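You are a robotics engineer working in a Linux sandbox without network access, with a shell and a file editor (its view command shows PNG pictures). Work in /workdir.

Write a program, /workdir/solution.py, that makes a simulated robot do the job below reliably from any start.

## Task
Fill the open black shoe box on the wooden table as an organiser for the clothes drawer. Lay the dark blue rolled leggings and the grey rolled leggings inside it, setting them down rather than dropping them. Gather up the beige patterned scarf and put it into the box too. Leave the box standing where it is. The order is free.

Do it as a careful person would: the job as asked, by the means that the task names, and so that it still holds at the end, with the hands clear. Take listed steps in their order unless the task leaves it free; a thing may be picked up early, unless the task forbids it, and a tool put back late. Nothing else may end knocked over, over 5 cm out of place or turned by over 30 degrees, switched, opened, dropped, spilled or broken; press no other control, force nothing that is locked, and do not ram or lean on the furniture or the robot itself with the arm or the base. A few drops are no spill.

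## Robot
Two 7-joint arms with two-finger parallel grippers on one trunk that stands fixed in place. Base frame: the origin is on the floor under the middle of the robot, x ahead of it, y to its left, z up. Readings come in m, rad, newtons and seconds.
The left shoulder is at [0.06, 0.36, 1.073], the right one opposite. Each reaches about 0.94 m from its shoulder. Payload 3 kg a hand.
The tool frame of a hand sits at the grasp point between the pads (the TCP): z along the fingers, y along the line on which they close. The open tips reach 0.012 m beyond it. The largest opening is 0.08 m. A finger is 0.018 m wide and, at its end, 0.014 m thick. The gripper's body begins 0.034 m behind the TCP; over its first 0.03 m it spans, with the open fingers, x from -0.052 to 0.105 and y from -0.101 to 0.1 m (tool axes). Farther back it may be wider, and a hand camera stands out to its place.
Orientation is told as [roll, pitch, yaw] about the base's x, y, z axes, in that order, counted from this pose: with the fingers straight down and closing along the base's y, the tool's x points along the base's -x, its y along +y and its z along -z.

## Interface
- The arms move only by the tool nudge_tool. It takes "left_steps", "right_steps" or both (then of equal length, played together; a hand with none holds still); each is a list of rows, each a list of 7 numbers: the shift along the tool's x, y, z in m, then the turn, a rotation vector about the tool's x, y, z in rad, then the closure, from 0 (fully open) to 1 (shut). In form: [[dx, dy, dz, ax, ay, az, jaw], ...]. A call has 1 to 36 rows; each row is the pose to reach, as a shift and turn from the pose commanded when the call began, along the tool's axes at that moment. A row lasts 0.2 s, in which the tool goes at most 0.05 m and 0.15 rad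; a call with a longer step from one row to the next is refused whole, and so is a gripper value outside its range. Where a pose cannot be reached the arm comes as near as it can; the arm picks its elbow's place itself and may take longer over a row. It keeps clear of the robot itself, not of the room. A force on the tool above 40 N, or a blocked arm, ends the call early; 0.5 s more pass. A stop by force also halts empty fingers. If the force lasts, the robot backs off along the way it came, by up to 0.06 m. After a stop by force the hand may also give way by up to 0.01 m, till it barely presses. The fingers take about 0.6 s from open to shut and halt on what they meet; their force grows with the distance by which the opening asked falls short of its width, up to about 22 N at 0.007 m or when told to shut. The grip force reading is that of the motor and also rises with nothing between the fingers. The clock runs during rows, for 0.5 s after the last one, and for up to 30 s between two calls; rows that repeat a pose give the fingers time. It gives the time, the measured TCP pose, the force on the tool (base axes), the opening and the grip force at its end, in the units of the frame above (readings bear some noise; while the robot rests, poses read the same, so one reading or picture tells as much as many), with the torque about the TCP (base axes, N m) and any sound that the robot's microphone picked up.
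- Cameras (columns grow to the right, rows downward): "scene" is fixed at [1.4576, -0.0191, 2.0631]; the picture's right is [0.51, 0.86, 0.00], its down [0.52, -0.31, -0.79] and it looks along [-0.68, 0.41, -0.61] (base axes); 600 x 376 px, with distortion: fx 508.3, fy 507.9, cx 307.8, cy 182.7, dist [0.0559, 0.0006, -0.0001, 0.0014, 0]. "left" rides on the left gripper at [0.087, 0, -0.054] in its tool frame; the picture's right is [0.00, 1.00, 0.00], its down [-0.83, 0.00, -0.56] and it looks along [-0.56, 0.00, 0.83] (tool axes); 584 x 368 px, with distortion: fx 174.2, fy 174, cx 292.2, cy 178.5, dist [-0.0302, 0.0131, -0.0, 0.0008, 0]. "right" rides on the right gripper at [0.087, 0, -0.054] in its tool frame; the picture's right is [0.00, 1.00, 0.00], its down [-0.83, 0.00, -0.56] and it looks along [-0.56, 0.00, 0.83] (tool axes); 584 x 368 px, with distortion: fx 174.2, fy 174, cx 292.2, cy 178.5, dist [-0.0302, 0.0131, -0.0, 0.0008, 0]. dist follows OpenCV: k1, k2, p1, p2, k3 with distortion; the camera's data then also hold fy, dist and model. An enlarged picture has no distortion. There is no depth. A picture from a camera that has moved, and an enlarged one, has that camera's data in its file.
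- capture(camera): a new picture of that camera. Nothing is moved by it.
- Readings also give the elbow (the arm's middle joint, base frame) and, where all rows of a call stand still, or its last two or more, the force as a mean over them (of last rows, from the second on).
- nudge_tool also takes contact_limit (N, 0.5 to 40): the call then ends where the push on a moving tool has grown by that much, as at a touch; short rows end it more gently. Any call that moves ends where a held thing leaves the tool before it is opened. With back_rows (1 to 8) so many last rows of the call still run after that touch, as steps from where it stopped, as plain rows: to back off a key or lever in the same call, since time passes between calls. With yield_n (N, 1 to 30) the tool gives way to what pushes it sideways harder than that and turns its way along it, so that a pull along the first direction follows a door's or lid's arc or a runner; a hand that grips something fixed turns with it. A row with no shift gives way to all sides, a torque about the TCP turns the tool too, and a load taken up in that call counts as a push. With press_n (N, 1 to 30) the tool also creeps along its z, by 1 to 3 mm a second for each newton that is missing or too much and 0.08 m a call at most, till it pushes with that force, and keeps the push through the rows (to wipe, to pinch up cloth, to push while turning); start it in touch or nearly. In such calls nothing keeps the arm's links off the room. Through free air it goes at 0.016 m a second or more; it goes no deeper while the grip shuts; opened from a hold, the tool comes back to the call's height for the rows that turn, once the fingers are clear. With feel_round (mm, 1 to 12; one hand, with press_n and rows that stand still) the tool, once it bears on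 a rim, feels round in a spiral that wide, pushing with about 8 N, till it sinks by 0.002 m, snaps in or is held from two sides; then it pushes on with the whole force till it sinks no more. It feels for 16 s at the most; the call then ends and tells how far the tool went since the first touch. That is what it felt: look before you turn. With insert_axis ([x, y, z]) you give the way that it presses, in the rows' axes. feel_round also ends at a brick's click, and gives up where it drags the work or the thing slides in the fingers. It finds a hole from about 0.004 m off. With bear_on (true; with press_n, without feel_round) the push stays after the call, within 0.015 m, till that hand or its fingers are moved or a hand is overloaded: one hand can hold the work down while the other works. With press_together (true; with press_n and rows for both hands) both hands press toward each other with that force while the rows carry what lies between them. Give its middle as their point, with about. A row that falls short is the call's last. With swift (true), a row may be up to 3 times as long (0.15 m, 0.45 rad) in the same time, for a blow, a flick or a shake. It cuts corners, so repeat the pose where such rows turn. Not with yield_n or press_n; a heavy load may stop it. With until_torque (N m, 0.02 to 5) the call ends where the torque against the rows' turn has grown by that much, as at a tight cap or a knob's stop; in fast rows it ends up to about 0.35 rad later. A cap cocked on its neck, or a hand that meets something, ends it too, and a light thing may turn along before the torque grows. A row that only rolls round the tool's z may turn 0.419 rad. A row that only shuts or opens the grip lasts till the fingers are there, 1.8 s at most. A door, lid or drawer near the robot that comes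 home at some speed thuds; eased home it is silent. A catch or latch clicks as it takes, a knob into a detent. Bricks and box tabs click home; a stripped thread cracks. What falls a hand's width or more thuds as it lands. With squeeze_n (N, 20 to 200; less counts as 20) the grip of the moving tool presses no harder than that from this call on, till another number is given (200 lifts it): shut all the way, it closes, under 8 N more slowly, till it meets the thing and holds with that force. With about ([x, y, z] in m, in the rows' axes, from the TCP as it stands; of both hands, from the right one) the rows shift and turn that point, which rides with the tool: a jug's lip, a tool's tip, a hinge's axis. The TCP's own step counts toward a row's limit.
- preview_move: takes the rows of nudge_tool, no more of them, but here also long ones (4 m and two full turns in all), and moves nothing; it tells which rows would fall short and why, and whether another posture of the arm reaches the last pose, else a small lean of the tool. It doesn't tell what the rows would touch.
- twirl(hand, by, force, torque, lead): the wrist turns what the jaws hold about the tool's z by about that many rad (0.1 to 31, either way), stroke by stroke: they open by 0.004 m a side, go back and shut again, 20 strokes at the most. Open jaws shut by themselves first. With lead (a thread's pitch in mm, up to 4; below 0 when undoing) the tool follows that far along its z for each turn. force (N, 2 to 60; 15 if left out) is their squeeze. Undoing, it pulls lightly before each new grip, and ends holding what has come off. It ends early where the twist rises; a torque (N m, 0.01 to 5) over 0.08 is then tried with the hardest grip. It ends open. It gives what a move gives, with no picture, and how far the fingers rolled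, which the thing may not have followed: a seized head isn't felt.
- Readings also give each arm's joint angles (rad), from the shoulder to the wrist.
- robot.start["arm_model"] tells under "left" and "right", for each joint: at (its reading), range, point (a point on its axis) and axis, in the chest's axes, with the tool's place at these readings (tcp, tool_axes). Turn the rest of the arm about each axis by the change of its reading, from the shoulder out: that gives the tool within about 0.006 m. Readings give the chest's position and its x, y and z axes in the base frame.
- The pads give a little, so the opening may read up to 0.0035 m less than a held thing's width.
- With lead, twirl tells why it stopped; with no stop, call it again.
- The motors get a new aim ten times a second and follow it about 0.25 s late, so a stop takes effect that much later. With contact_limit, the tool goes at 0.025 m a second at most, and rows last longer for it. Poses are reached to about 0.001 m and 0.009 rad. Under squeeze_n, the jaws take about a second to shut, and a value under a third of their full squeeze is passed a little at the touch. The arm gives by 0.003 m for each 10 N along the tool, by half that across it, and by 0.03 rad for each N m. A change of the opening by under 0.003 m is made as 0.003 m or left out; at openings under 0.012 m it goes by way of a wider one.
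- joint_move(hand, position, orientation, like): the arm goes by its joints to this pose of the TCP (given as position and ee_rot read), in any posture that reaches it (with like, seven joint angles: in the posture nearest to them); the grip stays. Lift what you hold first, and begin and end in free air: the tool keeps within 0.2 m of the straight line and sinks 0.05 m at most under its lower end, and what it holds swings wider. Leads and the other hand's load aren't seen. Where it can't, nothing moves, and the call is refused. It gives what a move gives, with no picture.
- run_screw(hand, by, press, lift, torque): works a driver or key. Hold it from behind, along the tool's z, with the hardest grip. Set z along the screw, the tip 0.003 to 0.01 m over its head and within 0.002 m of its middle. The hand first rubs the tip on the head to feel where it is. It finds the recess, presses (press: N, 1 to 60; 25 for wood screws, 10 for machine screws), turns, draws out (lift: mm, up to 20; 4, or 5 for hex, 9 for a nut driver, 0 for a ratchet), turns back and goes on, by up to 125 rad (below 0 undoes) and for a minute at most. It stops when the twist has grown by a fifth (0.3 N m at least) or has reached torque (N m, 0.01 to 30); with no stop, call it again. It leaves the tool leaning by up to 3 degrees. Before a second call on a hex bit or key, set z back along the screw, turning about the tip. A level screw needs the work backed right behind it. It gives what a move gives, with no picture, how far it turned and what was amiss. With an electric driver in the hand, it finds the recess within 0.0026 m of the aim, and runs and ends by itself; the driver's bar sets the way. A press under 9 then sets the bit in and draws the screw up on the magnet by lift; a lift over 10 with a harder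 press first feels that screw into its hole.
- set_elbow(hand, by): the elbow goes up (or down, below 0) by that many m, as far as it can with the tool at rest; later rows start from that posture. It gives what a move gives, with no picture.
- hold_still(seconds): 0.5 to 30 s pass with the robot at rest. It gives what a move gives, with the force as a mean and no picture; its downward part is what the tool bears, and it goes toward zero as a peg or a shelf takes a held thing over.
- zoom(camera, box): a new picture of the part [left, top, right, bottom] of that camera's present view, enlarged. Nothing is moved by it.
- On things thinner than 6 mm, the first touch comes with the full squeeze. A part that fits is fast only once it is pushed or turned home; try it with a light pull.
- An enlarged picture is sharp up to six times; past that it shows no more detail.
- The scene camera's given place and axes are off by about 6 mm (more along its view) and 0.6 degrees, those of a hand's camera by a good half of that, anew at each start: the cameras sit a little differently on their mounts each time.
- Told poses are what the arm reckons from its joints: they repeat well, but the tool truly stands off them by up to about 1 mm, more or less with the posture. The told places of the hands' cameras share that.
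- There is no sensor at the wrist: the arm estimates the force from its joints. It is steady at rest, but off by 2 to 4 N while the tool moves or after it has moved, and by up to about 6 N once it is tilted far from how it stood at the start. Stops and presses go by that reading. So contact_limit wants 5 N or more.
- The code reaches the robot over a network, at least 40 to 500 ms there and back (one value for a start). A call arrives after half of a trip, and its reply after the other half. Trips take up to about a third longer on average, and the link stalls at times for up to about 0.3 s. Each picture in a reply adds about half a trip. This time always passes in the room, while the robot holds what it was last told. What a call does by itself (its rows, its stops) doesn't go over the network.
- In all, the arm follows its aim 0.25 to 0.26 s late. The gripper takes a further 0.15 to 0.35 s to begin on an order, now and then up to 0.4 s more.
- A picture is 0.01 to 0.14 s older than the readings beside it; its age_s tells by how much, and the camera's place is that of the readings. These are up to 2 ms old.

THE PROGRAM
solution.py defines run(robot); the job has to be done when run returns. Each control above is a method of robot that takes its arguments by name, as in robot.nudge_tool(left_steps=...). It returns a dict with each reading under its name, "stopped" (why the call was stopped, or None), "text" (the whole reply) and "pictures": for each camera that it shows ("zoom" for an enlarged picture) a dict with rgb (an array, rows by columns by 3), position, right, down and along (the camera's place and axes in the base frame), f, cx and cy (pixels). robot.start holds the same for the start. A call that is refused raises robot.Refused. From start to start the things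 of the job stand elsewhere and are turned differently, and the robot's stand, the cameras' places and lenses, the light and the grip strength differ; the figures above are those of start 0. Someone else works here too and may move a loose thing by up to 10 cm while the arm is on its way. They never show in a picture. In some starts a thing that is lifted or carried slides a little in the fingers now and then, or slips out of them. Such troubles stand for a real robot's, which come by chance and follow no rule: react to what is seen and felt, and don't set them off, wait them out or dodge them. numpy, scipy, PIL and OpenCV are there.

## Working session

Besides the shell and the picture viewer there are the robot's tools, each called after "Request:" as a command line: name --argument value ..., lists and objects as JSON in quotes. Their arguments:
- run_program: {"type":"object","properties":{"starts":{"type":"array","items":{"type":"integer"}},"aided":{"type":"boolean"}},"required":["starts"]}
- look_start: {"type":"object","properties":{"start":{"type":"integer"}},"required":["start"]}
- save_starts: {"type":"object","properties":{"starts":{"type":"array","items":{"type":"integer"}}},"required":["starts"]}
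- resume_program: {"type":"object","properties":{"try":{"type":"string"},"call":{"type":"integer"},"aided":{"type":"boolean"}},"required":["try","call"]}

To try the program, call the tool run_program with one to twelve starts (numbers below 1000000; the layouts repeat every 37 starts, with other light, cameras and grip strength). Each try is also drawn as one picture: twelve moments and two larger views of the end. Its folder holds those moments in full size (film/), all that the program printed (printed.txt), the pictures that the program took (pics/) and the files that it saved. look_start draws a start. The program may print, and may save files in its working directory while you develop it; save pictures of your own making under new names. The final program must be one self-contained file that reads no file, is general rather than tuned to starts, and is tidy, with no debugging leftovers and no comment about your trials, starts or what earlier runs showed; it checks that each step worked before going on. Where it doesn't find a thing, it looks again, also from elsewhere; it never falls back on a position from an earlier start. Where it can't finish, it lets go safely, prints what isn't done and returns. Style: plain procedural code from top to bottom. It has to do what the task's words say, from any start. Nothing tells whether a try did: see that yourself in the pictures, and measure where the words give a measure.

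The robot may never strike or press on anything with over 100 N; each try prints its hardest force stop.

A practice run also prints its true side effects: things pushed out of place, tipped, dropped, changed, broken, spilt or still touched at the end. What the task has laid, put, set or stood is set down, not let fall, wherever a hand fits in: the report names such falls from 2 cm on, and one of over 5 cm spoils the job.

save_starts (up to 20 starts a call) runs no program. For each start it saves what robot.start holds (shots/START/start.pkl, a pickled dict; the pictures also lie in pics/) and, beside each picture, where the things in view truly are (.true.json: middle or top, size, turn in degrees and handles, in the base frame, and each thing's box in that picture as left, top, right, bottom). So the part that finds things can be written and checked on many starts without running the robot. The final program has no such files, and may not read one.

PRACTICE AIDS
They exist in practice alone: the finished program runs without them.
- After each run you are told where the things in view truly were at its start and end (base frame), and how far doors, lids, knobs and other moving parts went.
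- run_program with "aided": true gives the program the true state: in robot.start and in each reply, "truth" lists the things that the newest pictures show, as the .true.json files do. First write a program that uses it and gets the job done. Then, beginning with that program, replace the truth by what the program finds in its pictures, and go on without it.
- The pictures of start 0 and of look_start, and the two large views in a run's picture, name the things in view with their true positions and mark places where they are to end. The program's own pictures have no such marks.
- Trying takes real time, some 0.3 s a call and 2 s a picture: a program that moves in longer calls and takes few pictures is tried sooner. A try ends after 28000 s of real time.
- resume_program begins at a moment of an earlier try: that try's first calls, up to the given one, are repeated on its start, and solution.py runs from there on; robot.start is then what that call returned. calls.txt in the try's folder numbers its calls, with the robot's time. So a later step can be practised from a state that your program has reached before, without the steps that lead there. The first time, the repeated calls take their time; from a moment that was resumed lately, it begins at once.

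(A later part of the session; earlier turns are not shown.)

```bash
cd /workdir; cat dbg.py fin.py summ.py t7.py t13.py t8.py; ls -la runs/006_start28 runs/006_start19; cat runs/006_start19/printed.txt | tail -30
```

```text
from lib import *; from sol import *
import sys,functools
@functools.lru_cache(3)
def recs(run): return {r['n']:r for r in pickle.load(open(f'/workdir/runs/{run}/rec.pkl','rb'))}
def picof(r,mount=None):
    j=dict(r['job'])
    if mount is not None: j['mount']=mount
    return own_picture(j,r['raw']) if r['cam']=='left' else prepare(r['raw'])
def plc(t): return np.array([*t['centre'][:2],np.radians(t['yaw'])])
def truth(run,n,name):
    R=recs(run)
    for k in sorted(R,reverse=True):
        if k<=n and R[k]['truth'] and tr(R[k]['truth'],name): return tr(R[k]['truth'],name)
def err(pl,t): return np.round([*(pl[:2]-t['centre'][:2])*1000,np.degrees(wrap(pl[2]-np.radians(t['yaw']),np.pi))],1)
def gam(im,g=0.6): return np.uint8(255*(im/255.)**g)
def draw(r,box=None,edges=True,mount=None,s=1):
    pic=picof(r,mount); j=r['job']; im=gam(r['raw']['rgb']).copy(); box=j.get('box') if box is None else box
    if j.get('held') is not None: pic=without_load(j,pic)
    im[pic['open']<0.5]//=2
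    if box is not None and edges:
        e=rim_edges(pic,box,0.005); m=np.abs(rim_misses(pic,box,e))
        for p in project(pic,at_height(from_place(box,rim_samples()[0]),RIM)): cv2.circle(im,tuple(int(round(x)) for x in p),0,(0,0,255),-1)
        for p,x in zip(e['found'],m): cv2.circle(im,tuple(int(round(x)) for x in p),1,(0,255,0) if x<1.5 else (255,0,0),-1)
    return im
if __name__=='__main__':
    ims=[];lab=[]
    for a in sys.argv[3:]:
        run,ns=a.split(':'); run=run if '_' in run else sorted(glob.glob(f'/workdir/runs/*_start{run}'))[-1].split('/')[-1]
        for n in ns.split(','): ims.append(draw(recs(run)[int(n)])); lab.append(f'{run} {n}')
    sheet(ims,int(sys.argv[1]),float(sys.argv[2]),labels=lab)
from dbg import *
ims=[];lab=[]
for f in sorted(glob.glob(f'runs/{sys.argv[1]}_*')):
    run=f.split('/')[-1]; R=recs(run); z=[r for r in R.values() if r['kind']=='zoom' and r['job']['box'] is not None and np.linalg.norm(project(picof(r),at_height(r['job']['box'],RIM))-[292,186])<60]
    ims.append(gam(z[-1]['raw']['rgb'],0.8)); lab.append(run[4:])
sheet(ims,4,0.7,labels=lab)
import pickle,json,numpy as np,glob
from PIL import Image,ImageDraw
for s in range(40):
    d=pickle.load(open(f'shots/{s}/start.pkl','rb'))
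    t=json.load(open(f'shots/{s}/pics/000_scene.true.json'))['things']
    print(s,'L',d['left_position'],d['left_ee_rot'],'R',d['right_position'],'cam',d['pictures']['scene']['position'],d['chest position'])
    for x in t:
        print('    ',x['name'],x['centre'],x.get('size'),x.get('yaw'),x.get('foot_top_z'),x.get('top_z'),x.get('lies_open'))
for cam in ['scene','left']:
  for k in range(0,40,12):
    W=Image.new('RGB',(1800,4*376))
    for i,s in enumerate(range(k,min(40,k+12))):
        d=pickle.load(open(f'shots/{s}/start.pkl','rb'))
        im=Image.fromarray(d['pictures'][cam]['rgb']); ImageDraw.Draw(im).text((5,5),str(s),fill=(255,0,0),font_size=24)
        W.paste(im,(i%3*600,i//3*376))
    W.save(f'pics/m_{cam}_{k}.png')
from lib import *
from sol import *
import time
def plc(t): return np.array([*t['centre'][:2],np.radians(t['yaw'])])
tab=np.array([[a+b,a-b] for a,b in [(0.59,-1.2),(1.25,-1.2),(1.25,0.6),(0.59,0.6)]])/2**.5
if __name__=='__main__':
  for s,(p,T) in shots().items():
    if s>36: break
    box=plc(tr(T,'box')); pl={n:plc(tr(T,n)) for n in ROLLS}; o=f'{s}:'; inb={}
    for n in ROLLS:
        oth={k:v for k,v in pl.items() if k!=n}; t0=time.time()
        g=plan_grip(n,pl[n],box,oth)
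        if g is None:
            d=plan_drag(n,pl[n],box,oth,tab)
            o+=f' {n} DRAG '+(str((np.round(to_place(pl[n],d[0]),3),round(np.degrees(wrap(d[1]-pl[n][2]-np.pi/2,np.pi))),round(np.degrees(d[2])),d[3],round(d[4],3))) if d else 'NONE')
            g=(0,at_height(pl[n],GRIP_HEIGHT),pl[n][2],PITCH)
        else: o+=f' {n} room {g[0]*1000:.0f} p{np.degrees(g[3]):.0f} s{np.linalg.norm(g[1][:2]-pl[n][:2])*1000:.0f} e{strain(*g[1:]):.1f}'
        held=(roll_points(roll_surface(ROLLS[n]),np.array([*pl[n][:2],GRIP_HEIGHT,pl[n][2],0]))-g[1])@tool_axes(*g[2:])
        q=plan_set_down(n,held,box,inb)
        if q is None: o+=' NOSET'; continue
        c=q[0]+tool_axes(*q[1:])@held.mean(0); inb[n]=np.array([*c[:2],q[1]])
        o+=f' -> {np.round(to_place(box,c)*1000)} p{np.degrees(q[2]):.0f} r{room_to_box(box,q[0]+hand_points(0.068)@tool_axes(*q[1:]).T,True)*1000:.0f} e{strain(*q):.1f} {time.time()-t0:.1f}s |'
    print(o)
from dbg import *
import time
M=pickle.load(open('mounts6.pkl','rb'))
for run in [f.split('/')[-1] for f in sorted(glob.glob('runs/006_*'))]:
    R=recs(run); o=[]; t0=time.time()
    for n,r in R.items():
        j=dict(r['job'])
        if r['kind']=='capture' and j.get('held') is not None and len(o)<9 and r['truth'] and tr(r['truth'],j['load']):
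            t=tr(r['truth'],j['load']); pic=picof(r); h=j['held'].copy(); res=[]
            for d in (0,0.018,-0.018):
                j['held']=np.array([d*0.94,0,d*.34,0,-j['pitch']]); ok=measure_held(j,pic); hp=held_pose(j); e=hp[:3]-t['centre']; res.append('%d'%round(e[:2]@heading(hp[3])*1000) if ok else 'X')
            o.append(f"{n}:{'/'.join(res)},z{e[2]*1000:.0f},{np.degrees(hp[4]):.0f}")
    print(run[9:],*o,'%.1fs'%(time.time()-t0))
from t3 import *
R=runs(); M=pickle.load(open('mounts.pkl','rb')); ims=[];lab=[]
def plc(t): return np.array([*t['centre'][:2],np.radians(t['yaw'])])
for s,d in R.items():
    T=d['scene'][1]; box=plc(tr(T,'box')); t=tr(T,'scarf'); tb=table_outline(P(d['box0'],M[s])); o=[]
    for n in ['box0','scarf']:
        pic=P(d[n],M[s]); pl,pts=scarf_on_table(pic,np.array([0.35,0.75]),0.6,box,tb)
        o+=[np.round((pl[:2]-t['centre'][:2])*1000),round(np.degrees(wrap(pl[2],np.pi))),round(len(pts)*9e-6,3)]
    print(s,*o)
    pv=plan_view(pic,pl,0.22,0.002,0.812)[0]; im=read(pic['raw']['rgb'],project(pic,at_height(pv,0.812))).copy()
    cv2.line(im,tuple(int(x) for x in 110-40*heading(pl[2])),tuple(int(x) for x in 110+40*heading(pl[2])),(255,0,0),1); ims.append(im); lab.append(s)
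sheet(ims,6,1.3,labels=lab)
runs/006_start19:
total 32740
drwxr-xr-x  2 agent agent     4096 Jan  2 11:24 .
drwxr-xr-x 28 agent agent     4096 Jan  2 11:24 ..
-rw-r--r--  1 agent agent     1415 Jan  1  1970 calls.txt
-rw-r--r--  1 agent agent  1529393 Jan  1  1970 film.png
-rw-r--r--  1 agent agent    16328 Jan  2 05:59 log.txt
-rw-r--r--  1 agent agent      888 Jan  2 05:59 printed.txt
-rw-r--r--  1 agent agent 31905756 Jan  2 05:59 rec.pkl
-rw-r--r--  1 agent agent    52475 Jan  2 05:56 solution.py

runs/006_start28:
total 1812
drwxr-xr-x  2 agent agent    4096 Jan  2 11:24 .
drwxr-xr-x 28 agent agent    4096 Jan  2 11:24 ..
-rw-r--r--  1 agent agent    4452 Jan  1  1970 calls.txt
-rw-r--r--  1 agent agent 1725448 Jan  1  1970 film.png
-rw-r--r--  1 agent agent   50311 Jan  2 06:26 log.txt
-rw-r--r--  1 agent agent      25 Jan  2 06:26 printed.txt
-rw-r--r--  1 agent agent   52475 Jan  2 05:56 solution.py
Traceback (most recent call last):
  File "solution.py", line 1096, in run
    try: _run(_Robot(robot))
         ~~~~^^^^^^^^^^^^^^^
  File "solution.py", line 1052, in run
    left = lay_rolls(job)
  File "solution.py", line 971, in lay_rolls
    if pick_roll(job, name) and set_down_roll(job):
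                                ~~~~~~~~~~~~~^^^^^
  File "solution.py", line 1087, in g
    o=f(*a,**k); j=_ST['job'] or {}
  File "solution.py", line 927, in set_down_roll
    check_over_box(job)
    ~~~~~~~~~~~~~~^^^^^
  File "solution.py", line 1087, in g
    o=f(*a,**k); j=_ST['job'] or {}
  File "solution.py", line 950, in check_over_box
    survey(job, 1.25)
    ~~~~~~^^^^^^^^^^^
  File "solution.py", line 1087, in g
    o=f(*a,**k); j=_ST['job'] or {}
  File "solution.py", line 697, in survey
    raise LookupError("the box cannot be found")
LookupError: the box cannot be found
```

```bash
cd /workdir; cat runs/006_start2/log.txt | cut -c1-220 | head -230
```

```text
#1 t0       TRUE blue [0.162, 0.881, 0.82] 28.0 0 [0.8, 0.839]
#1 t0       TRUE box [0.362, 0.822, 0.858] 55.0 0 [0.8, 0.916]
#1 t0       TRUE grey [0.043, 1.016, 0.82] -44.0 0 [0.8, 0.84]
#1 t0       TRUE scarf [0.594, 0.623, 0.807]   0.844
#1 t0    box_candidates -> ((0.736 [0.365 0.830 0.942]) (0.555 [0.394 0.802 0.681]) (0.527 [0.316 0.862 0.628]))  
#2 t5.4     nudge_tool  [0.4159, 0.7938, 1.1596] [-0.005, 0.351, -0.604] w 0.0801 g 0.1 F [-0.1, 0.5, 1.6] q7 -1.307 
#3 t5.4    box_candidates -> ((0.962 [0.357 0.825 0.995]) (0.752 [0.331 0.785 0.995]) (0.628 [0.385 0.869 0.995]))  
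#4 t5.4    box_candidates -> ((0.995 [0.357 0.823 0.960]) (0.619 [0.384 0.863 0.960]) (0.561 [0.334 0.786 1.100]))  
#4 t5.4    fit_box -> ([0.360 0.822 0.967] 1.000)  
#4 t5.4    survey -> ({pic} {pic}) [0.360 0.822 0.967] 
#5 t11.6     nudge_tool  [0.3518, 0.8083, 1.2788] [-0.001, 0.346, 0.99] w 0.0801 g 0.1 F [-0.7, -0.1, 0.4] q7 -0.141 
#7 t11.6    fit_box -> ([0.362 0.820 0.966] 1.000)  
#7 t11.6    survey -> ({pic} {pic}) [0.362 0.820 0.966] 
#7 t11.6    fit_mount -> ([0.002 0.000 0.005 -0.002 -0.001 -0.000] [0.362 0.822 0.966] 0.117)  
#7 t11.6    calibrate -> None [0.002 0.000 0.005 -0.002 -0.001 -0.000] 
#8 t14.3     nudge_tool  [0.3525, 0.8079, 1.2794] [-0.002, 0.344, 0.996] w 0.0801 g 0.0 F [-1.1, -0.2, 1.0] q7 -0.133 
#10 t14.3    fit_box -> ([0.362 0.822 0.966] 1.000)  
#10 t14.3    survey -> ({pic} {pic}) [0.362 0.822 0.966] 
#10 t14.3    roll_candidates grey -> ()  
#10 t14.3    roll_candidates blue -> ((0.389 [0.222 0.899 0.349]) (0.353 [0.218 0.883 2.618]) (0.338 [0.211 0.874 2.094]))  
#10 t14.3    roll_candidates grey -> ((0.994 [0.036 1.019 2.443]) (0.764 [0.655 0.225 2.443]) (0.555 [0.037 1.016 1.920]))  
#11 t14.3    fit_roll grey -> ([0.044 1.014 0.828 2.380 0.022] 1.000)  
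#11 t14.3    roll_candidates blue -> ((0.999 [0.160 0.879 0.524]) (0.694 [0.163 0.881 0.000]) (0.629 [0.157 0.878 1.047]))  
#12 t14.3    fit_roll blue -> ([0.159 0.882 0.817 0.492 -0.003] 1.000)  
#12 t14.3    take_stock -> None {grey:[0.044 1.014 2.380] blue:[0.159 0.882 0.492]} 
#12 t14.3 >> pick_roll grey
#13 t21.7     nudge_tool  [0.0433, 1.0145, 0.9677] [-0.008, 0.351, -0.77] w 0.0801 g 0.2 F [-0.9, 0.6, 2.3] q7 -2.258 
#14 t21.7    roll_candidates grey -> ((1.003 [0.044 1.014 2.443]) (0.565 [0.038 1.017 1.920]) (0.400 [0.053 1.007 2.967]))  
#14 t21.7    fit_roll grey -> ([0.043 1.016 0.820 2.374 -0.016] 1.000)  
#14 t21.7    fit_roll grey -> ([0.043 1.016 0.820 2.374 -0.015] 1.000)  
#14 t21.7    box_stands -> True  
#14 t21.7    approach_roll grey -> True  
#15 t23.8     nudge_tool  [0.0438, 1.0156, 0.9654] [0.005, 0.349, -0.763] w 0.0801 g 0.0 F [-1.2, 0.9, 1.4] q7 -2.262 
#16 t25.3     nudge_tool  [0.0427, 1.016, 0.9362] [-0.002, 0.346, -0.766] w 0.0801 g 0.1 F [-0.3, 1.5, 1.2] q7 -2.292 
#17 t29.8     nudge_tool {'contact_limit': 7} [0.043, 1.0157, 0.8544] [0.0, 0.344, -0.764] w 0.0801 g 0.0 F [0.2, 0.1, 1.1] q7 -2.297 stopped in row 4 (left hand): the force on the tool changed by as much as was asked; t
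#17 t29.8       TRUE grey [0.101, 1.021, 0.82] -42.0 0 [0.8, 0.84]
#18 t31.1     nudge_tool  [0.0431, 1.0158, 0.8548] [0.0, 0.346, -0.766] w 0.0801 g 0.0 F [0.4, 0.1, 1.1] q7 -2.297 
#19 t33.1     nudge_tool  [0.0433, 1.0146, 0.966] [0.0, 0.347, -0.766] w 0.0801 g 0.0 F [-0.7, -0.6, 0.7] q7 -2.265 
#19 t33.1    pick_roll grey -> False  
#20 t37.3     nudge_tool  [0.3531, 0.8072, 1.2779] [0.003, 0.349, 0.991] w 0.0801 g 0.1 F [-0.8, 0.4, -0.6] q7 -0.147 
#22 t37.3    fit_box -> ([0.362 0.822 0.967] 1.000)  
#22 t37.3    survey -> ({pic} {pic}) [0.362 0.822 0.967] 
#22 t37.3    roll_candidates grey -> ()  
#22 t37.3    roll_candidates blue -> ((0.391 [0.222 0.899 0.349]) (0.353 [0.215 0.880 2.443]) (0.343 [0.216 0.884 2.967]))  
#22 t37.3    roll_candidates grey -> ((1.005 [0.093 1.023 2.443]) (0.747 [0.652 0.226 2.269]) (0.526 [0.095 1.020 1.920]))  
#23 t37.3    fit_roll grey -> ([0.100 1.019 0.826 2.407 0.020] 1.000)  
#23 t37.3    roll_candidates blue -> ((0.994 [0.161 0.878 0.524]) (0.692 [0.163 0.881 0.000]) (0.629 [0.160 0.882 1.047]))  
#24 t37.3    fit_roll blue -> ([0.159 0.881 0.817 0.492 -0.004] 1.000)  
#24 t37.3    take_stock -> None {grey:[0.100 1.019 2.407] blue:[0.159 0.881 0.492]} 
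#24 t37.3 >> pick_roll grey
#25 t44.5     nudge_tool  [0.1004, 1.0187, 0.9663] [0.002, 0.351, -0.735] w 0.0801 g 0.1 F [-0.4, -0.2, 0.8] q7 -2.131 
#26 t44.5    roll_candidates grey -> ((1.010 [0.100 1.019 2.443]) (0.525 [0.100 1.019 1.920]) (0.438 [0.096 1.025 2.967]))  
#26 t44.5    fit_roll grey -> ([0.101 1.020 0.821 2.408 -0.011] 1.000)  
#26 t44.5    fit_roll grey -> ([0.101 1.020 0.821 2.407 -0.010] 1.000)  
#26 t44.5    box_stands -> True  
#26 t44.5    approach_roll grey -> True  
#27 t46.6     nudge_tool  [0.1008, 1.0208, 0.9665] [0.0, 0.351, -0.735] w 0.0801 g 0.0 F [0.0, 0.0, 0.3] q7 -2.133 
#28 t48.1     nudge_tool  [0.1011, 1.0198, 0.9351] [0.0, 0.35, -0.737] w 0.0801 g 0.1 F [-0.3, 0.4, 0.4] q7 -2.131 
#29 t53.6     nudge_tool {'contact_limit': 7} [0.1013, 1.0196, 0.8209] [0.0, 0.351, -0.735] w 0.0801 g 0.1 F [0.9, 0.9, 0.8] q7 -2.14 
#30 t56.2     nudge_tool  [0.1013, 1.0196, 0.8212] [0.003, 0.34, -0.73] w 0.0448 g 30.3 F [1.0, 0.2, 2.2] q7 -2.143 
#31 t56.2    fit_roll grey -> ([0.101 1.020 0.825 -0.724 -0.043] 1.000)  
#31 t56.2    measure_held -> True [0.002 0.000 -0.003 0.006 -0.383] [0.101 1.020 0.825 -0.724 -0.043]
#31 t56.2    plan_set_down grey -> ([0.386 0.856 0.822] -0.611 0.349)  
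#32 t59.2     nudge_tool  [0.102, 1.0194, 0.9654] [-0.002, 0.349, -0.732] w 0.0448 g 29.8 F [-0.2, 0.9, -0.9] q7 -2.119 
#32 t59.2       TRUE grey [0.102, 1.02, 0.964] -42.0 1 [0.943, 0.985]
#32 t59.2    pick_roll grey -> True  
#32 t59.2 >> set_down_roll
#32 t59.2    plan_set_down grey -> ([0.386 0.856 0.822] -0.609 0.349)  
#33 t62.8     nudge_tool  [0.3866, 0.857, 0.9602] [0.002, 0.343, -0.611] w 0.0448 g 29.4 F [0.6, 2.4, -1.5] q7 -1.391 
#33 t62.8       TRUE grey [0.386, 0.857, 0.959] -35.0 0 [0.939, 0.98]
#34 t62.8    fit_roll grey -> ([0.386 0.857 0.964 -0.606 -0.044] 0.972)  
#34 t62.8    measure_held -> True [0.002 0.000 -0.004 0.005 -0.387] [0.386 0.857 0.964 -0.606 -0.044]
#34 t62.8    fit_box -> ([0.363 0.822 0.968] 0.911)  
#34 t62.8    check_over_box -> None [0.363 0.822 0.968] 
#34 t62.8    plan_set_down grey -> ([0.340 0.787 0.822] -0.609 0.349)  
#35 t65.5     nudge_tool  [0.3408, 0.787, 0.9595] [-0.008, 0.348, -0.609] w 0.0448 g 30.0 F [-0.7, 0.3, -1.4] q7 -1.23 
#35 t65.5       TRUE grey [0.34, 0.787, 0.958] -35.0 0 [0.938, 0.979]
#36 t65.5    fit_roll grey -> ([0.339 0.787 0.963 -0.604 -0.034] 0.917)  
#36 t65.5    fit_roll grey -> ([0.359 0.775 0.964 -0.604 -0.039] 0.000)  
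#36 t65.5    fit_roll grey -> ([0.339 0.787 0.963 -0.606 -0.039] 0.917)  
#36 t65.5    fit_roll grey -> ([0.340 0.787 0.964 -0.604 0.311] 0.000)  
#36 t65.5    fit_roll grey -> ([0.339 0.787 0.963 -0.605 -0.038] 0.889)  
#36 t65.5    fit_roll grey -> ([0.377 0.762 0.965 -0.604 -0.039] 0.000)  
#36 t65.5    fit_roll grey -> ([0.303 0.812 0.962 -0.574 -0.203] 0.758)  
#36 t65.5    measure_held -> True [0.002 -0.001 -0.003 0.005 -0.382] [0.339 0.787 0.963 -0.604 -0.034]
#36 t65.5    fit_box -> ([0.363 0.822 0.968] 0.944)  
#36 t65.5    check_over_box -> None [0.363 0.822 0.968] 
#36 t65.5    plan_set_down grey -> ([0.341 0.788 0.822] -0.604 0.349)  
#37 t67.8     nudge_tool  [0.3398, 0.788, 0.9591] [0.0, 0.351, -0.606] w 0.0448 g 30.0 F [0.0, 1.0, -1.1] q7 -1.222 
#38 t74.5     nudge_tool {'contact_limit': 7} [0.341, 0.7883, 0.8251] [-0.004, 0.347, -0.607] w 0.0448 g 30.1 F [-0.8, 0.6, -0.5] q7 -1.257 stopped in row 6 (left hand): the force on the tool changed by as much as was as
#38 t74.5       TRUE grey [0.34, 0.789, 0.824] -35.0 0 [0.804, 0.844]
#39 t74.5    fit_roll grey -> ([0.341 0.788 0.829 -0.603 -0.031] 1.000)  
#39 t74.5    measure_held -> True [0.001 -0.000 -0.003 0.004 -0.378] [0.341 0.788 0.829 -0.603 -0.031]
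#40 t76.8     nudge_tool  [0.341, 0.7883, 0.825] [0.005, 0.351, -0.595] w 0.0678 g 0.0 F [0.4, -0.2, -0.3] q7 -1.241 
#41 t78.9     nudge_tool  [0.3409, 0.7883, 0.966] [-0.003, 0.348, -0.598] w 0.0678 g 0.1 F [0.8, 1.2, -0.9] q7 -1.227 
#41 t78.9    set_down_roll -> True  
#42 t82.6     nudge_tool  [0.355, 0.8071, 1.2787] [0.0, 0.344, 0.991] w 0.0798 g 0.1 F [0.2, 1.2, 0.0] q7 -0.129 
#44 t82.6    fit_box -> ([0.362 0.822 0.967] 1.000)  
#44 t82.6    survey -> ({pic} {pic}) [0.362 0.822 0.967] 
#44 t82.6    roll_candidates grey -> ((0.328 [0.334 0.793 2.618]))  
#44 t82.6    fit_roll grey -> ([0.339 0.789 0.825 2.548 0.000] 1.000)  
#44 t82.6    roll_candidates blue -> ((0.386 [0.223 0.899 0.349]) (0.346 [0.215 0.881 2.443]) (0.342 [0.223 0.893 2.967]))  
#44 t82.6    roll_candidates blue -> ((0.997 [0.156 0.880 0.524]) (0.693 [0.160 0.880 0.000]) (0.636 [0.162 0.881 1.047]))  
#45 t82.6    fit_roll blue -> ([0.159 0.882 0.817 0.492 -0.003] 1.000)  
#45 t82.6    take_stock -> None {grey:[0.339 0.789 2.548] blue:[0.159 0.882 0.492]} 
#45 t82.6 >> pick_roll blue
#46 t87.8     nudge_tool  [0.2139, 0.9113, 0.9999] [-0.002, 0.352, 0.496] w 0.0798 g 0.1 F [-1.5, 0.9, 0.7] q7 -0.819 
#47 t87.8    roll_candidates blue -> ((0.995 [0.155 0.879 0.524]) (0.689 [0.164 0.882 0.000]) (0.630 [0.157 0.877 1.047]))  
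#47 t87.8    fit_roll blue -> ([0.162 0.881 0.814 0.495 -0.001] 1.000)  
#47 t87.8    fit_roll blue -> ([0.162 0.881 0.814 0.495 -0.002] 1.000)  
#47 t87.8    box_stands -> True  
#47 t87.8    approach_roll blue -> True  
#47 t87.8 >> drag_roll blue
#47 t87.8    plan_drag blue -> ([0.184 0.839 0.828] -1.076 -0.524 0.050 0.058)  
#48 t90.2     nudge_tool  [0.2139, 0.9112, 1.0] [-0.002, 0.352, 0.487] w 0.0498 g 0.1 F [-1.4, 1.2, 0.7] q7 -0.824 
#49 t94.3     nudge_tool  [0.1842, 0.8387, 0.9668] [-0.005, -0.52, -1.072] w 0.0498 g 0.0 F [0.4, 1.1, 2.3] q7 -2.747 
#50 t95.8     nudge_tool  [0.1842, 0.839, 0.9357] [0.003, -0.527, -1.073] w 0.0498 g 0.1 F [0.4, 0.5, 1.3] q7 -2.793 
#51 t101.0     nudge_tool {'contact_limit': 7} [0.1841, 0.8391, 0.8277] [0.002, -0.527, -1.082] w 0.0498 g 0.0 F [1.0, 1.5, 0.8] q7 -2.937 
#52 t104.2     nudge_tool {'contact_limit': 15} [0.1567, 0.8891, 0.8287] [-0.005, -0.517, -1.07] w 0.0498 g 0.0 F [1.9, -0.5, 3.7] q7 -2.948 
#52 t104.2       TRUE blue [0.14, 0.921, 0.819] 29.0 1 [0.799, 0.839]
#53 t105.7     nudge_tool  [0.1595, 0.8848, 0.8384] [0.002, -0.522, -1.081] w 0.0498 g 0.1 F [-0.2, 0.4, -0.4] q7 -2.946 
#54 t107.6     nudge_tool  [0.1584, 0.8842, 0.9657] [0.002, -0.522, -1.081] w 0.0498 g 0.2 F [-0.6, 0.1, 0.6] q7 -2.827 
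#55 t109.3     nudge_tool  [0.1584, 0.8843, 0.9653] [0.002, -0.522, -1.081] w 0.0798 g 0.0 F [-0.7, -0.1, 0.9] q7 -2.827 
#55 t109.3    drag_roll blue -> True  
#56 t113.4     nudge_tool  [0.1378, 0.9247, 0.9661] [-0.002, 0.347, 0.494] w 0.0798 g 0.0 F [-0.3, 0.8, -0.2] q7 -1.023 
#57 t113.4    roll_candidates blue -> ((1.002 [0.138 0.925 0.524]) (0.676 [0.143 0.925 0.000]) (0.648 [0.135 0.920 1.047]))  
#57 t113.4    fit_roll blue -> ([0.142 0.922 0.816 0.510 -0.003] 1.000)  
#57 t113.4    fit_roll blue -> ([0.142 0.922 0.816 0.510 -0.004] 1.000)  
#57 t113.4    box_stands -> True  
#57 t113.4    approach_roll blue -> True  
#58 t115.5     nudge_tool  [0.1421, 0.9228, 0.9666] [-0.001, 0.347, 0.51] w 0.0798 g 0.0 F [-1.1, 0.9, 0.8] q7 -1.004 
#59 t117.0     nudge_tool  [0.142, 0.9221, 0.9353] [0.002, 0.356, 0.51] w 0.0798 g 0.1 F [-0.8, 0.4, 1.1] q7 -1.005 
#60 t122.5     nudge_tool {'contact_limit': 7} [0.1423, 0.9223, 0.8203] [-0.004, 0.349, 0.508] w 0.0798 g 0.0 F [-0.9, 0.0, 0.4] q7 -1.051 
#61 t124.9     nudge_tool  [0.1424, 0.9223, 0.8211] [-0.002, 0.347, 0.508] w 0.0434 g 30.9 F [0.2, -0.9, 4.0] q7 -1.051 
#62 t124.9    fit_roll blue -> ([0.142 0.922 0.823 0.509 -0.015] 1.000)  
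#62 t124.9    measure_held -> True [0.001 -0.000 -0.002 0.001 -0.362] [0.142 0.922 0.823 0.509 -0.015]
#62 t124.9    plan_set_down blue -> ([0.387 0.857 0.821] -0.603 0.349)  
#63 t128.0     nudge_tool  [0.142, 0.9218, 0.9654] [0.0, 0.349, 0.51] w 0.0434 g 31.5 F [-0.4, 1.6, -0.6] q7 -1.004 
#63 t128.0       TRUE blue [0.14, 0.92, 0.964] 28.0 0 [0.944, 0.984]
#63 t128.0    pick_roll blue -> True  
#63 t128.0 >> set_down_roll
#63 t128.0    plan_set_down blue -> ([0.387 0.857 0.821] -0.604 0.349)  
#64 t132.0     nudge_tool  [0.3872, 0.857, 0.9584] [0.005, 0.351, -0.604] w 0.0434 g 31.4 F [-0.4, 1.1, -1.2] q7 -1.45 
#64 t132.0       TRUE blue [0.385, 0.858, 0.957] -35.0 0 [0.937, 0.977]
#65 t132.0    fit_roll blue -> ([0.386 0.857 0.960 -0.599 0.001] 1.000)  
#65 t132.0    measure_held -> True [0.002 -0.000 -0.001 0.005 -0.350] [0.386 0.857 0.960 -0.599 0.001]
#65 t132.0    fit_box -> ([0.363 0.822 0.968] 0.938)  
#65 t132.0    check_over_box -> None [0.363 0.822 0.968] 
#65 t132.0    plan_set_down blue -> ([0.388 0.856 0.821] -0.609 0.349)  
#66 t134.3     nudge_tool  [0.3877, 0.8562, 0.9574] [-0.003, 0.346, -0.606] w 0.0434 g 31.1 F [0.3, 1.5, -1.1] q7 -1.456 
#67 t140.9     nudge_tool {'contact_limit': 7} [0.3888, 0.8566, 0.8252] [0.005, 0.347, -0.613] w 0.0434 g 30.9 F [0.1, 0.0, 0.3] q7 -1.48 stopped in row 6 (left hand): the force on the tool changed by as much as was aske
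#67 t140.9       TRUE blue [0.387, 0.857, 0.824] -36.0 0 [0.804, 0.844]
#68 t140.9    fit_roll blue -> ([0.389 0.856 0.829 -0.613 -0.010] 1.000)  
#68 t140.9    measure_held -> True [0.001 -0.001 -0.003 -0.000 -0.357] [0.389 0.856 0.829 -0.613 -0.010]
#69 t143.2     nudge_tool  [0.3887, 0.8566, 0.8252] [0.005, 0.347, -0.613] w 0.0683 g 0.0 F [0.0, -0.2, 0.8] q7 -1.48 
#70 t145.4     nudge_tool  [0.3879, 0.8562, 0.9659] [-0.004, 0.344, -0.615] w 0.0683 g 0.1 F [0.5, 0.9, 0.9] q7 -1.456 
#70 t145.4    set_down_roll -> True  
#71 t149.1     nudge_tool  [0.3567, 0.8072, 1.2796] [0.005, 0.353, 0.993] w 0.0801 g 0.0 F [0.1, 1.2, 0.7] q7 -0.195 
#73 t149.1    fit_box -> ([0.363 0.822 0.967] 1.000)  
#73 t149.1    survey -> ({pic} {pic}) [0.363 0.822 0.967] 
#73 t149.1    roll_candidates grey -> ((0.430 [0.334 0.793 2.618]) (0.311 [0.318 0.791 2.094]) (0.304 [0.338 0.807 0.000]))  
#73 t149.1    fit_roll grey -> ([0.339 0.789 0.826 2.550 0.001] 1.000)  
#73 t149.1    roll_candidates blue -> ((0.897 [0.381 0.864 2.618]) (0.675 [0.381 0.862 2.094]) (0.545 [0.383 0.862 0.000]))  
#73 t149.1    fit_roll blue -> ([0.387 0.859 0.818 2.520 -0.000] 0.978)  
#73 t149.1    take_stock -> None {grey:[0.339 0.789 2.550] blue:[0.387 0.859 2.520]} 
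#74 t152.0     nudge_tool  [0.3535, 0.809, 1.2796] [-0.004, 0.349, 0.99] w 0.0801 g 0.1 F [1.1, -0.3, 0.6] q7 -0.202 
#76 t152.0    fit_box -> ([0.363 0.822 0.967] 1.000)  
#76 t152.0    survey -> ({pic} {pic}) [0.363 0.822 0.967] 
#76 t152.0    scarf_on_table -> ([0.596 0.629 2.250] <(6899, 2)>)  
#76 t152.0 >> pick_scarf
#76 t152.0    plan_pinch -> ([0.596 0.629 0.814] -0.891 0.000)  
#77 t157.4     nudge_tool  [0.5961, 0.6294, 1.0284] [0.003, 0.353, -0.888] w 0.0801 g 0.1 F [0.9, 0.9, 0.6] q7 -1.216 
#78 t157.4    scarf_on_table -> ([0.596 0.629 2.260] <(6756, 2)>)  
#78 t157.4    box_stands -> True  
#78 t157.4    plan_pinch -> ([0.596 0.629 0.814] -0.891 0.000)  
#79 t159.9     nudge_tool  [0.5951, 0.6294, 0.9361] [-0.002, -0.002, -0.892] w 0.0801 g 0.1 F [-0.1, 0.3, 0.0] q7 -1.524 
#80 t166.0     nudge_tool {'contact_limit': 7} [0.5959, 0.6294, 0.8168] [-0.002, -0.002, -0.892] w 0.0801 g 0.1 F [1.4, -0.6, 2.8] q7 -1.614 stopped in row 5 (left hand): the force on the tool changed by as much as was a
#81 t169.1     nudge_tool  [0.5958, 0.6291, 0.8186] [0.007, 0.0, -0.897] w 0.0092 g 32.6 F [0.0, -0.6, 7.6] q7 -1.616 
#82 t173.0     nudge_tool  [0.5984, 0.6296, 1.1978] [-0.005, 0.0, -0.895] w 0.009 g 31.9 F [-0.3, 0.6, 0.1] q7 -1.407 
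#82 t173.0       TRUE scarf [0.601, 0.627, 1.148]   1.21
#82 t173.0    pick_scarf -> True  
#82 t173.0 >> put_in_scarf
#83 t178.5     nudge_tool  [0.3613, 0.8213, 1.2005] [0.005, 0.002, 0.97] w 0.0087 g 32.1 F [0.9, 0.2, -0.1] q7 0.003 
#83 t178.5       TRUE scarf [0.361, 0.825, 1.15]   1.213
#84 t182.4     nudge_tool  [0.3637, 0.8231, 0.9498] [-0.003, 0.0, 0.971] w 0.0087 g 31.7 F [0.0, 0.8, 0.4] q7 -0.187 
#84 t182.4       TRUE scarf [0.363, 0.827, 0.9]   0.962
#85 t185.8     nudge_tool {'contact_limit': 7} [0.3629, 0.8225, 0.8885] [0.001, -0.002, 0.962] w 0.0087 g 32.0 F [-0.3, 1.1, 0.4] q7 -0.284 
#85 t185.8       TRUE scarf [0.363, 0.828, 0.857]   0.901
#86 t187.8     nudge_tool  [0.3629, 0.8225, 0.8879] [0.002, -0.001, 0.965] w 0.0798 g 0.0 F [-0.3, 0.7, 0.2] q7 -0.281 
#86 t187.8       TRUE scarf [0.362, 0.829, 0.853]   0.9
#87 t189.5     nudge_tool  [0.3626, 0.8225, 0.9666] [0.002, -0.001, 0.965] w 0.0798 g 0.1 F [0.3, -0.7, -0.4] q7 -0.157 
#87 t189.5    put_in_scarf -> None  
#88 t192.3     nudge_tool  [0.3529, 0.808, 1.2786] [-0.003, 0.347, 0.986] w 0.0798 g 0.1 F [1.6, 0.1, -0.1] q7 -0.15 
#90 t192.3    fit_box -> ([0.362 0.823 0.967] 1.000)  
#90 t192.3    survey -> ({pic} {pic}) [0.362 0.823 0.967] 
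#90 t192.3    scarf_on_table -> None  
```

View /workdir/start0/pics/000_scene.png

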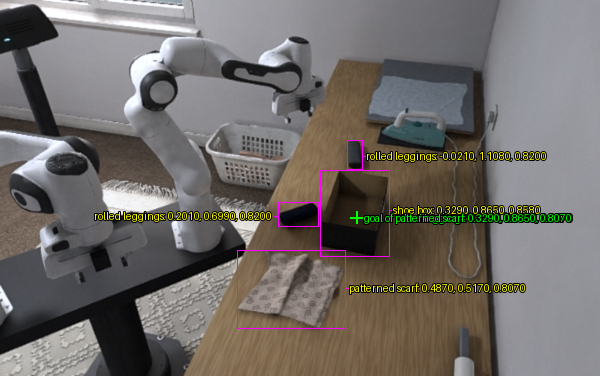

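```bash
cd /workdir; for r in runs/006_*; do echo $r; grep -E "TRUE|>>" $r/log.txt | awk '{$1=$1};1' | cut -c1-70 | head -40 | grep -B1 -A0 -E "TRUE (box|scarf|grey|blue)" | awk '/TRUE/ && /\[0.8, 0.8(4|39)\]|TRUE box|0.807\]/' ; done | head -120
```

```text
runs/006_start1
#1 t0 TRUE blue [0.251, 1.044, 0.82] -149.0 0 [0.8, 0.839]
#1 t0 TRUE box [0.385, 0.906, 0.858] 33.0 0 [0.8, 0.916]
#1 t0 TRUE grey [0.047, 0.854, 0.82] -38.0 0 [0.8, 0.84]
#1 t0 TRUE scarf [0.523, 0.623, 0.807] 0.844
runs/006_start10
#1 t0 TRUE blue [0.293, 0.82, 0.82] 49.0 0 [0.8, 0.839]
#1 t0 TRUE box [0.575, 0.852, 0.858] -57.0 0 [0.8, 0.916]
#1 t0 TRUE grey [0.048, 0.925, 0.82] -9.0 0 [0.8, 0.84]
#1 t0 TRUE scarf [0.629, 0.517, 0.807] 0.844
#45 t108.1 TRUE grey [0.049, 0.925, 0.82] -8.0 0 [0.8, 0.84]
runs/006_start12
#1 t0 TRUE blue [0.001, 0.892, 0.82] -149.0 0 [0.8, 0.839]
#1 t0 TRUE box [0.336, 0.901, 0.858] -115.0 0 [0.8, 0.916]
#1 t0 TRUE grey [0.15, 1.106, 0.82] -143.0 0 [0.8, 0.84]
#1 t0 TRUE scarf [0.452, 0.623, 0.807] 0.844
runs/006_start16
#1 t0 TRUE blue [0.127, 0.993, 0.82] -37.0 0 [0.8, 0.839]
#1 t0 TRUE box [0.505, 0.779, 0.858] 19.0 0 [0.8, 0.916]
#1 t0 TRUE grey [0.028, 1.089, 0.82] 33.0 0 [0.8, 0.84]
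#1 t0 TRUE scarf [0.664, 0.553, 0.807] 0.844
runs/006_start19
#1 t0 TRUE blue [0.117, 0.907, 0.82] -114.0 0 [0.8, 0.839]
#1 t0 TRUE box [0.365, 1.029, 0.858] -18.0 0 [0.8, 0.916]
#1 t0 TRUE grey [0.017, 1.123, 0.82] 39.0 0 [0.8, 0.84]
#1 t0 TRUE scarf [0.523, 0.623, 0.807] 0.844
#42 t66.8 TRUE box [0.368, 1.034, 0.858] -17.0 0 [0.8, 0.916]
runs/006_start2
#1 t0 TRUE blue [0.162, 0.881, 0.82] 28.0 0 [0.8, 0.839]
#1 t0 TRUE box [0.362, 0.822, 0.858] 55.0 0 [0.8, 0.916]
#1 t0 TRUE grey [0.043, 1.016, 0.82] -44.0 0 [0.8, 0.84]
#1 t0 TRUE scarf [0.594, 0.623, 0.807] 0.844
#17 t29.8 TRUE grey [0.101, 1.021, 0.82] -42.0 0 [0.8, 0.84]
runs/006_start22
#1 t0 TRUE blue [0.253, 0.831, 0.82] 49.0 0 [0.8, 0.839]
#1 t0 TRUE box [0.458, 0.795, 0.858] -134.0 0 [0.8, 0.916]
#1 t0 TRUE grey [0.03, 1.04, 0.82] -30.0 0 [0.8, 0.84]
#1 t0 TRUE scarf [0.664, 0.553, 0.807] 0.844
#38 t80.3 TRUE blue [0.209, 0.86, 0.82] 66.0 0 [0.8, 0.84]
runs/006_start23
#1 t0 TRUE blue [0.095, 0.806, 0.82] 53.0 0 [0.8, 0.839]
#1 t0 TRUE box [0.318, 0.743, 0.858] -135.0 0 [0.8, 0.916]
#1 t0 TRUE grey [0.177, 1.095, 0.82] 84.0 0 [0.8, 0.84]
#1 t0 TRUE scarf [0.523, 0.553, 0.807] 0.844
#61 t142.2 TRUE blue [0.096, 0.805, 0.82] 52.0 0 [0.8, 0.84]
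runs/006_start25
#1 t0 TRUE blue [0.309, 1.036, 0.82] 31.0 0 [0.8, 0.839]
#1 t0 TRUE box [0.389, 0.884, 0.858] -135.0 0 [0.8, 0.916]
#1 t0 TRUE grey [0.112, 0.989, 0.82] 38.0 0 [0.8, 0.84]
#1 t0 TRUE scarf [0.594, 0.694, 0.807] 0.844
#38 t66.3 TRUE blue [0.281, 1.08, 0.82] 32.0 0 [0.8, 0.84]
#49 t86.1 TRUE blue [0.281, 1.079, 0.82] 30.0 0 [0.8, 0.84]
runs/006_start28
#1 t0 TRUE blue [0.309, 0.899, 0.82] 58.0 0 [0.8, 0.839]
#1 t0 TRUE box [0.445, 0.806, 0.858] -136.0 0 [0.8, 0.916]
#1 t0 TRUE grey [0.086, 1.026, 0.82] -124.0 0 [0.8, 0.84]
#1 t0 TRUE scarf [0.664, 0.553, 0.807] 0.844
#27 t56.0 TRUE grey [0.087, 1.026, 0.82] -124.0 0 [0.8, 0.84]
#63 t122.8 TRUE grey [0.09, 1.025, 0.82] -123.0 0 [0.8, 0.84]
runs/006_start4
#1 t0 TRUE blue [0.043, 0.855, 0.82] -33.0 0 [0.8, 0.839]
#1 t0 TRUE box [0.209, 0.676, 0.858] 46.0 0 [0.8, 0.916]
#1 t0 TRUE grey [-0.029, 1.085, 0.82] 83.0 0 [0.8, 0.84]
#1 t0 TRUE scarf [0.452, 0.552, 0.807] 0.844
runs/006_start7
#1 t0 TRUE blue [0.303, 0.952, 0.82] -155.0 0 [0.8, 0.839]
#1 t0 TRUE box [0.505, 0.815, 0.858] -168.0 0 [0.8, 0.916]
#1 t0 TRUE grey [-0.003, 1.014, 0.82] 168.0 0 [0.8, 0.84]
#1 t0 TRUE scarf [0.593, 0.553, 0.807] 0.844
#59 t111.2 TRUE blue [0.284, 0.992, 0.82] -155.0 1 [0.8, 0.84]
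```

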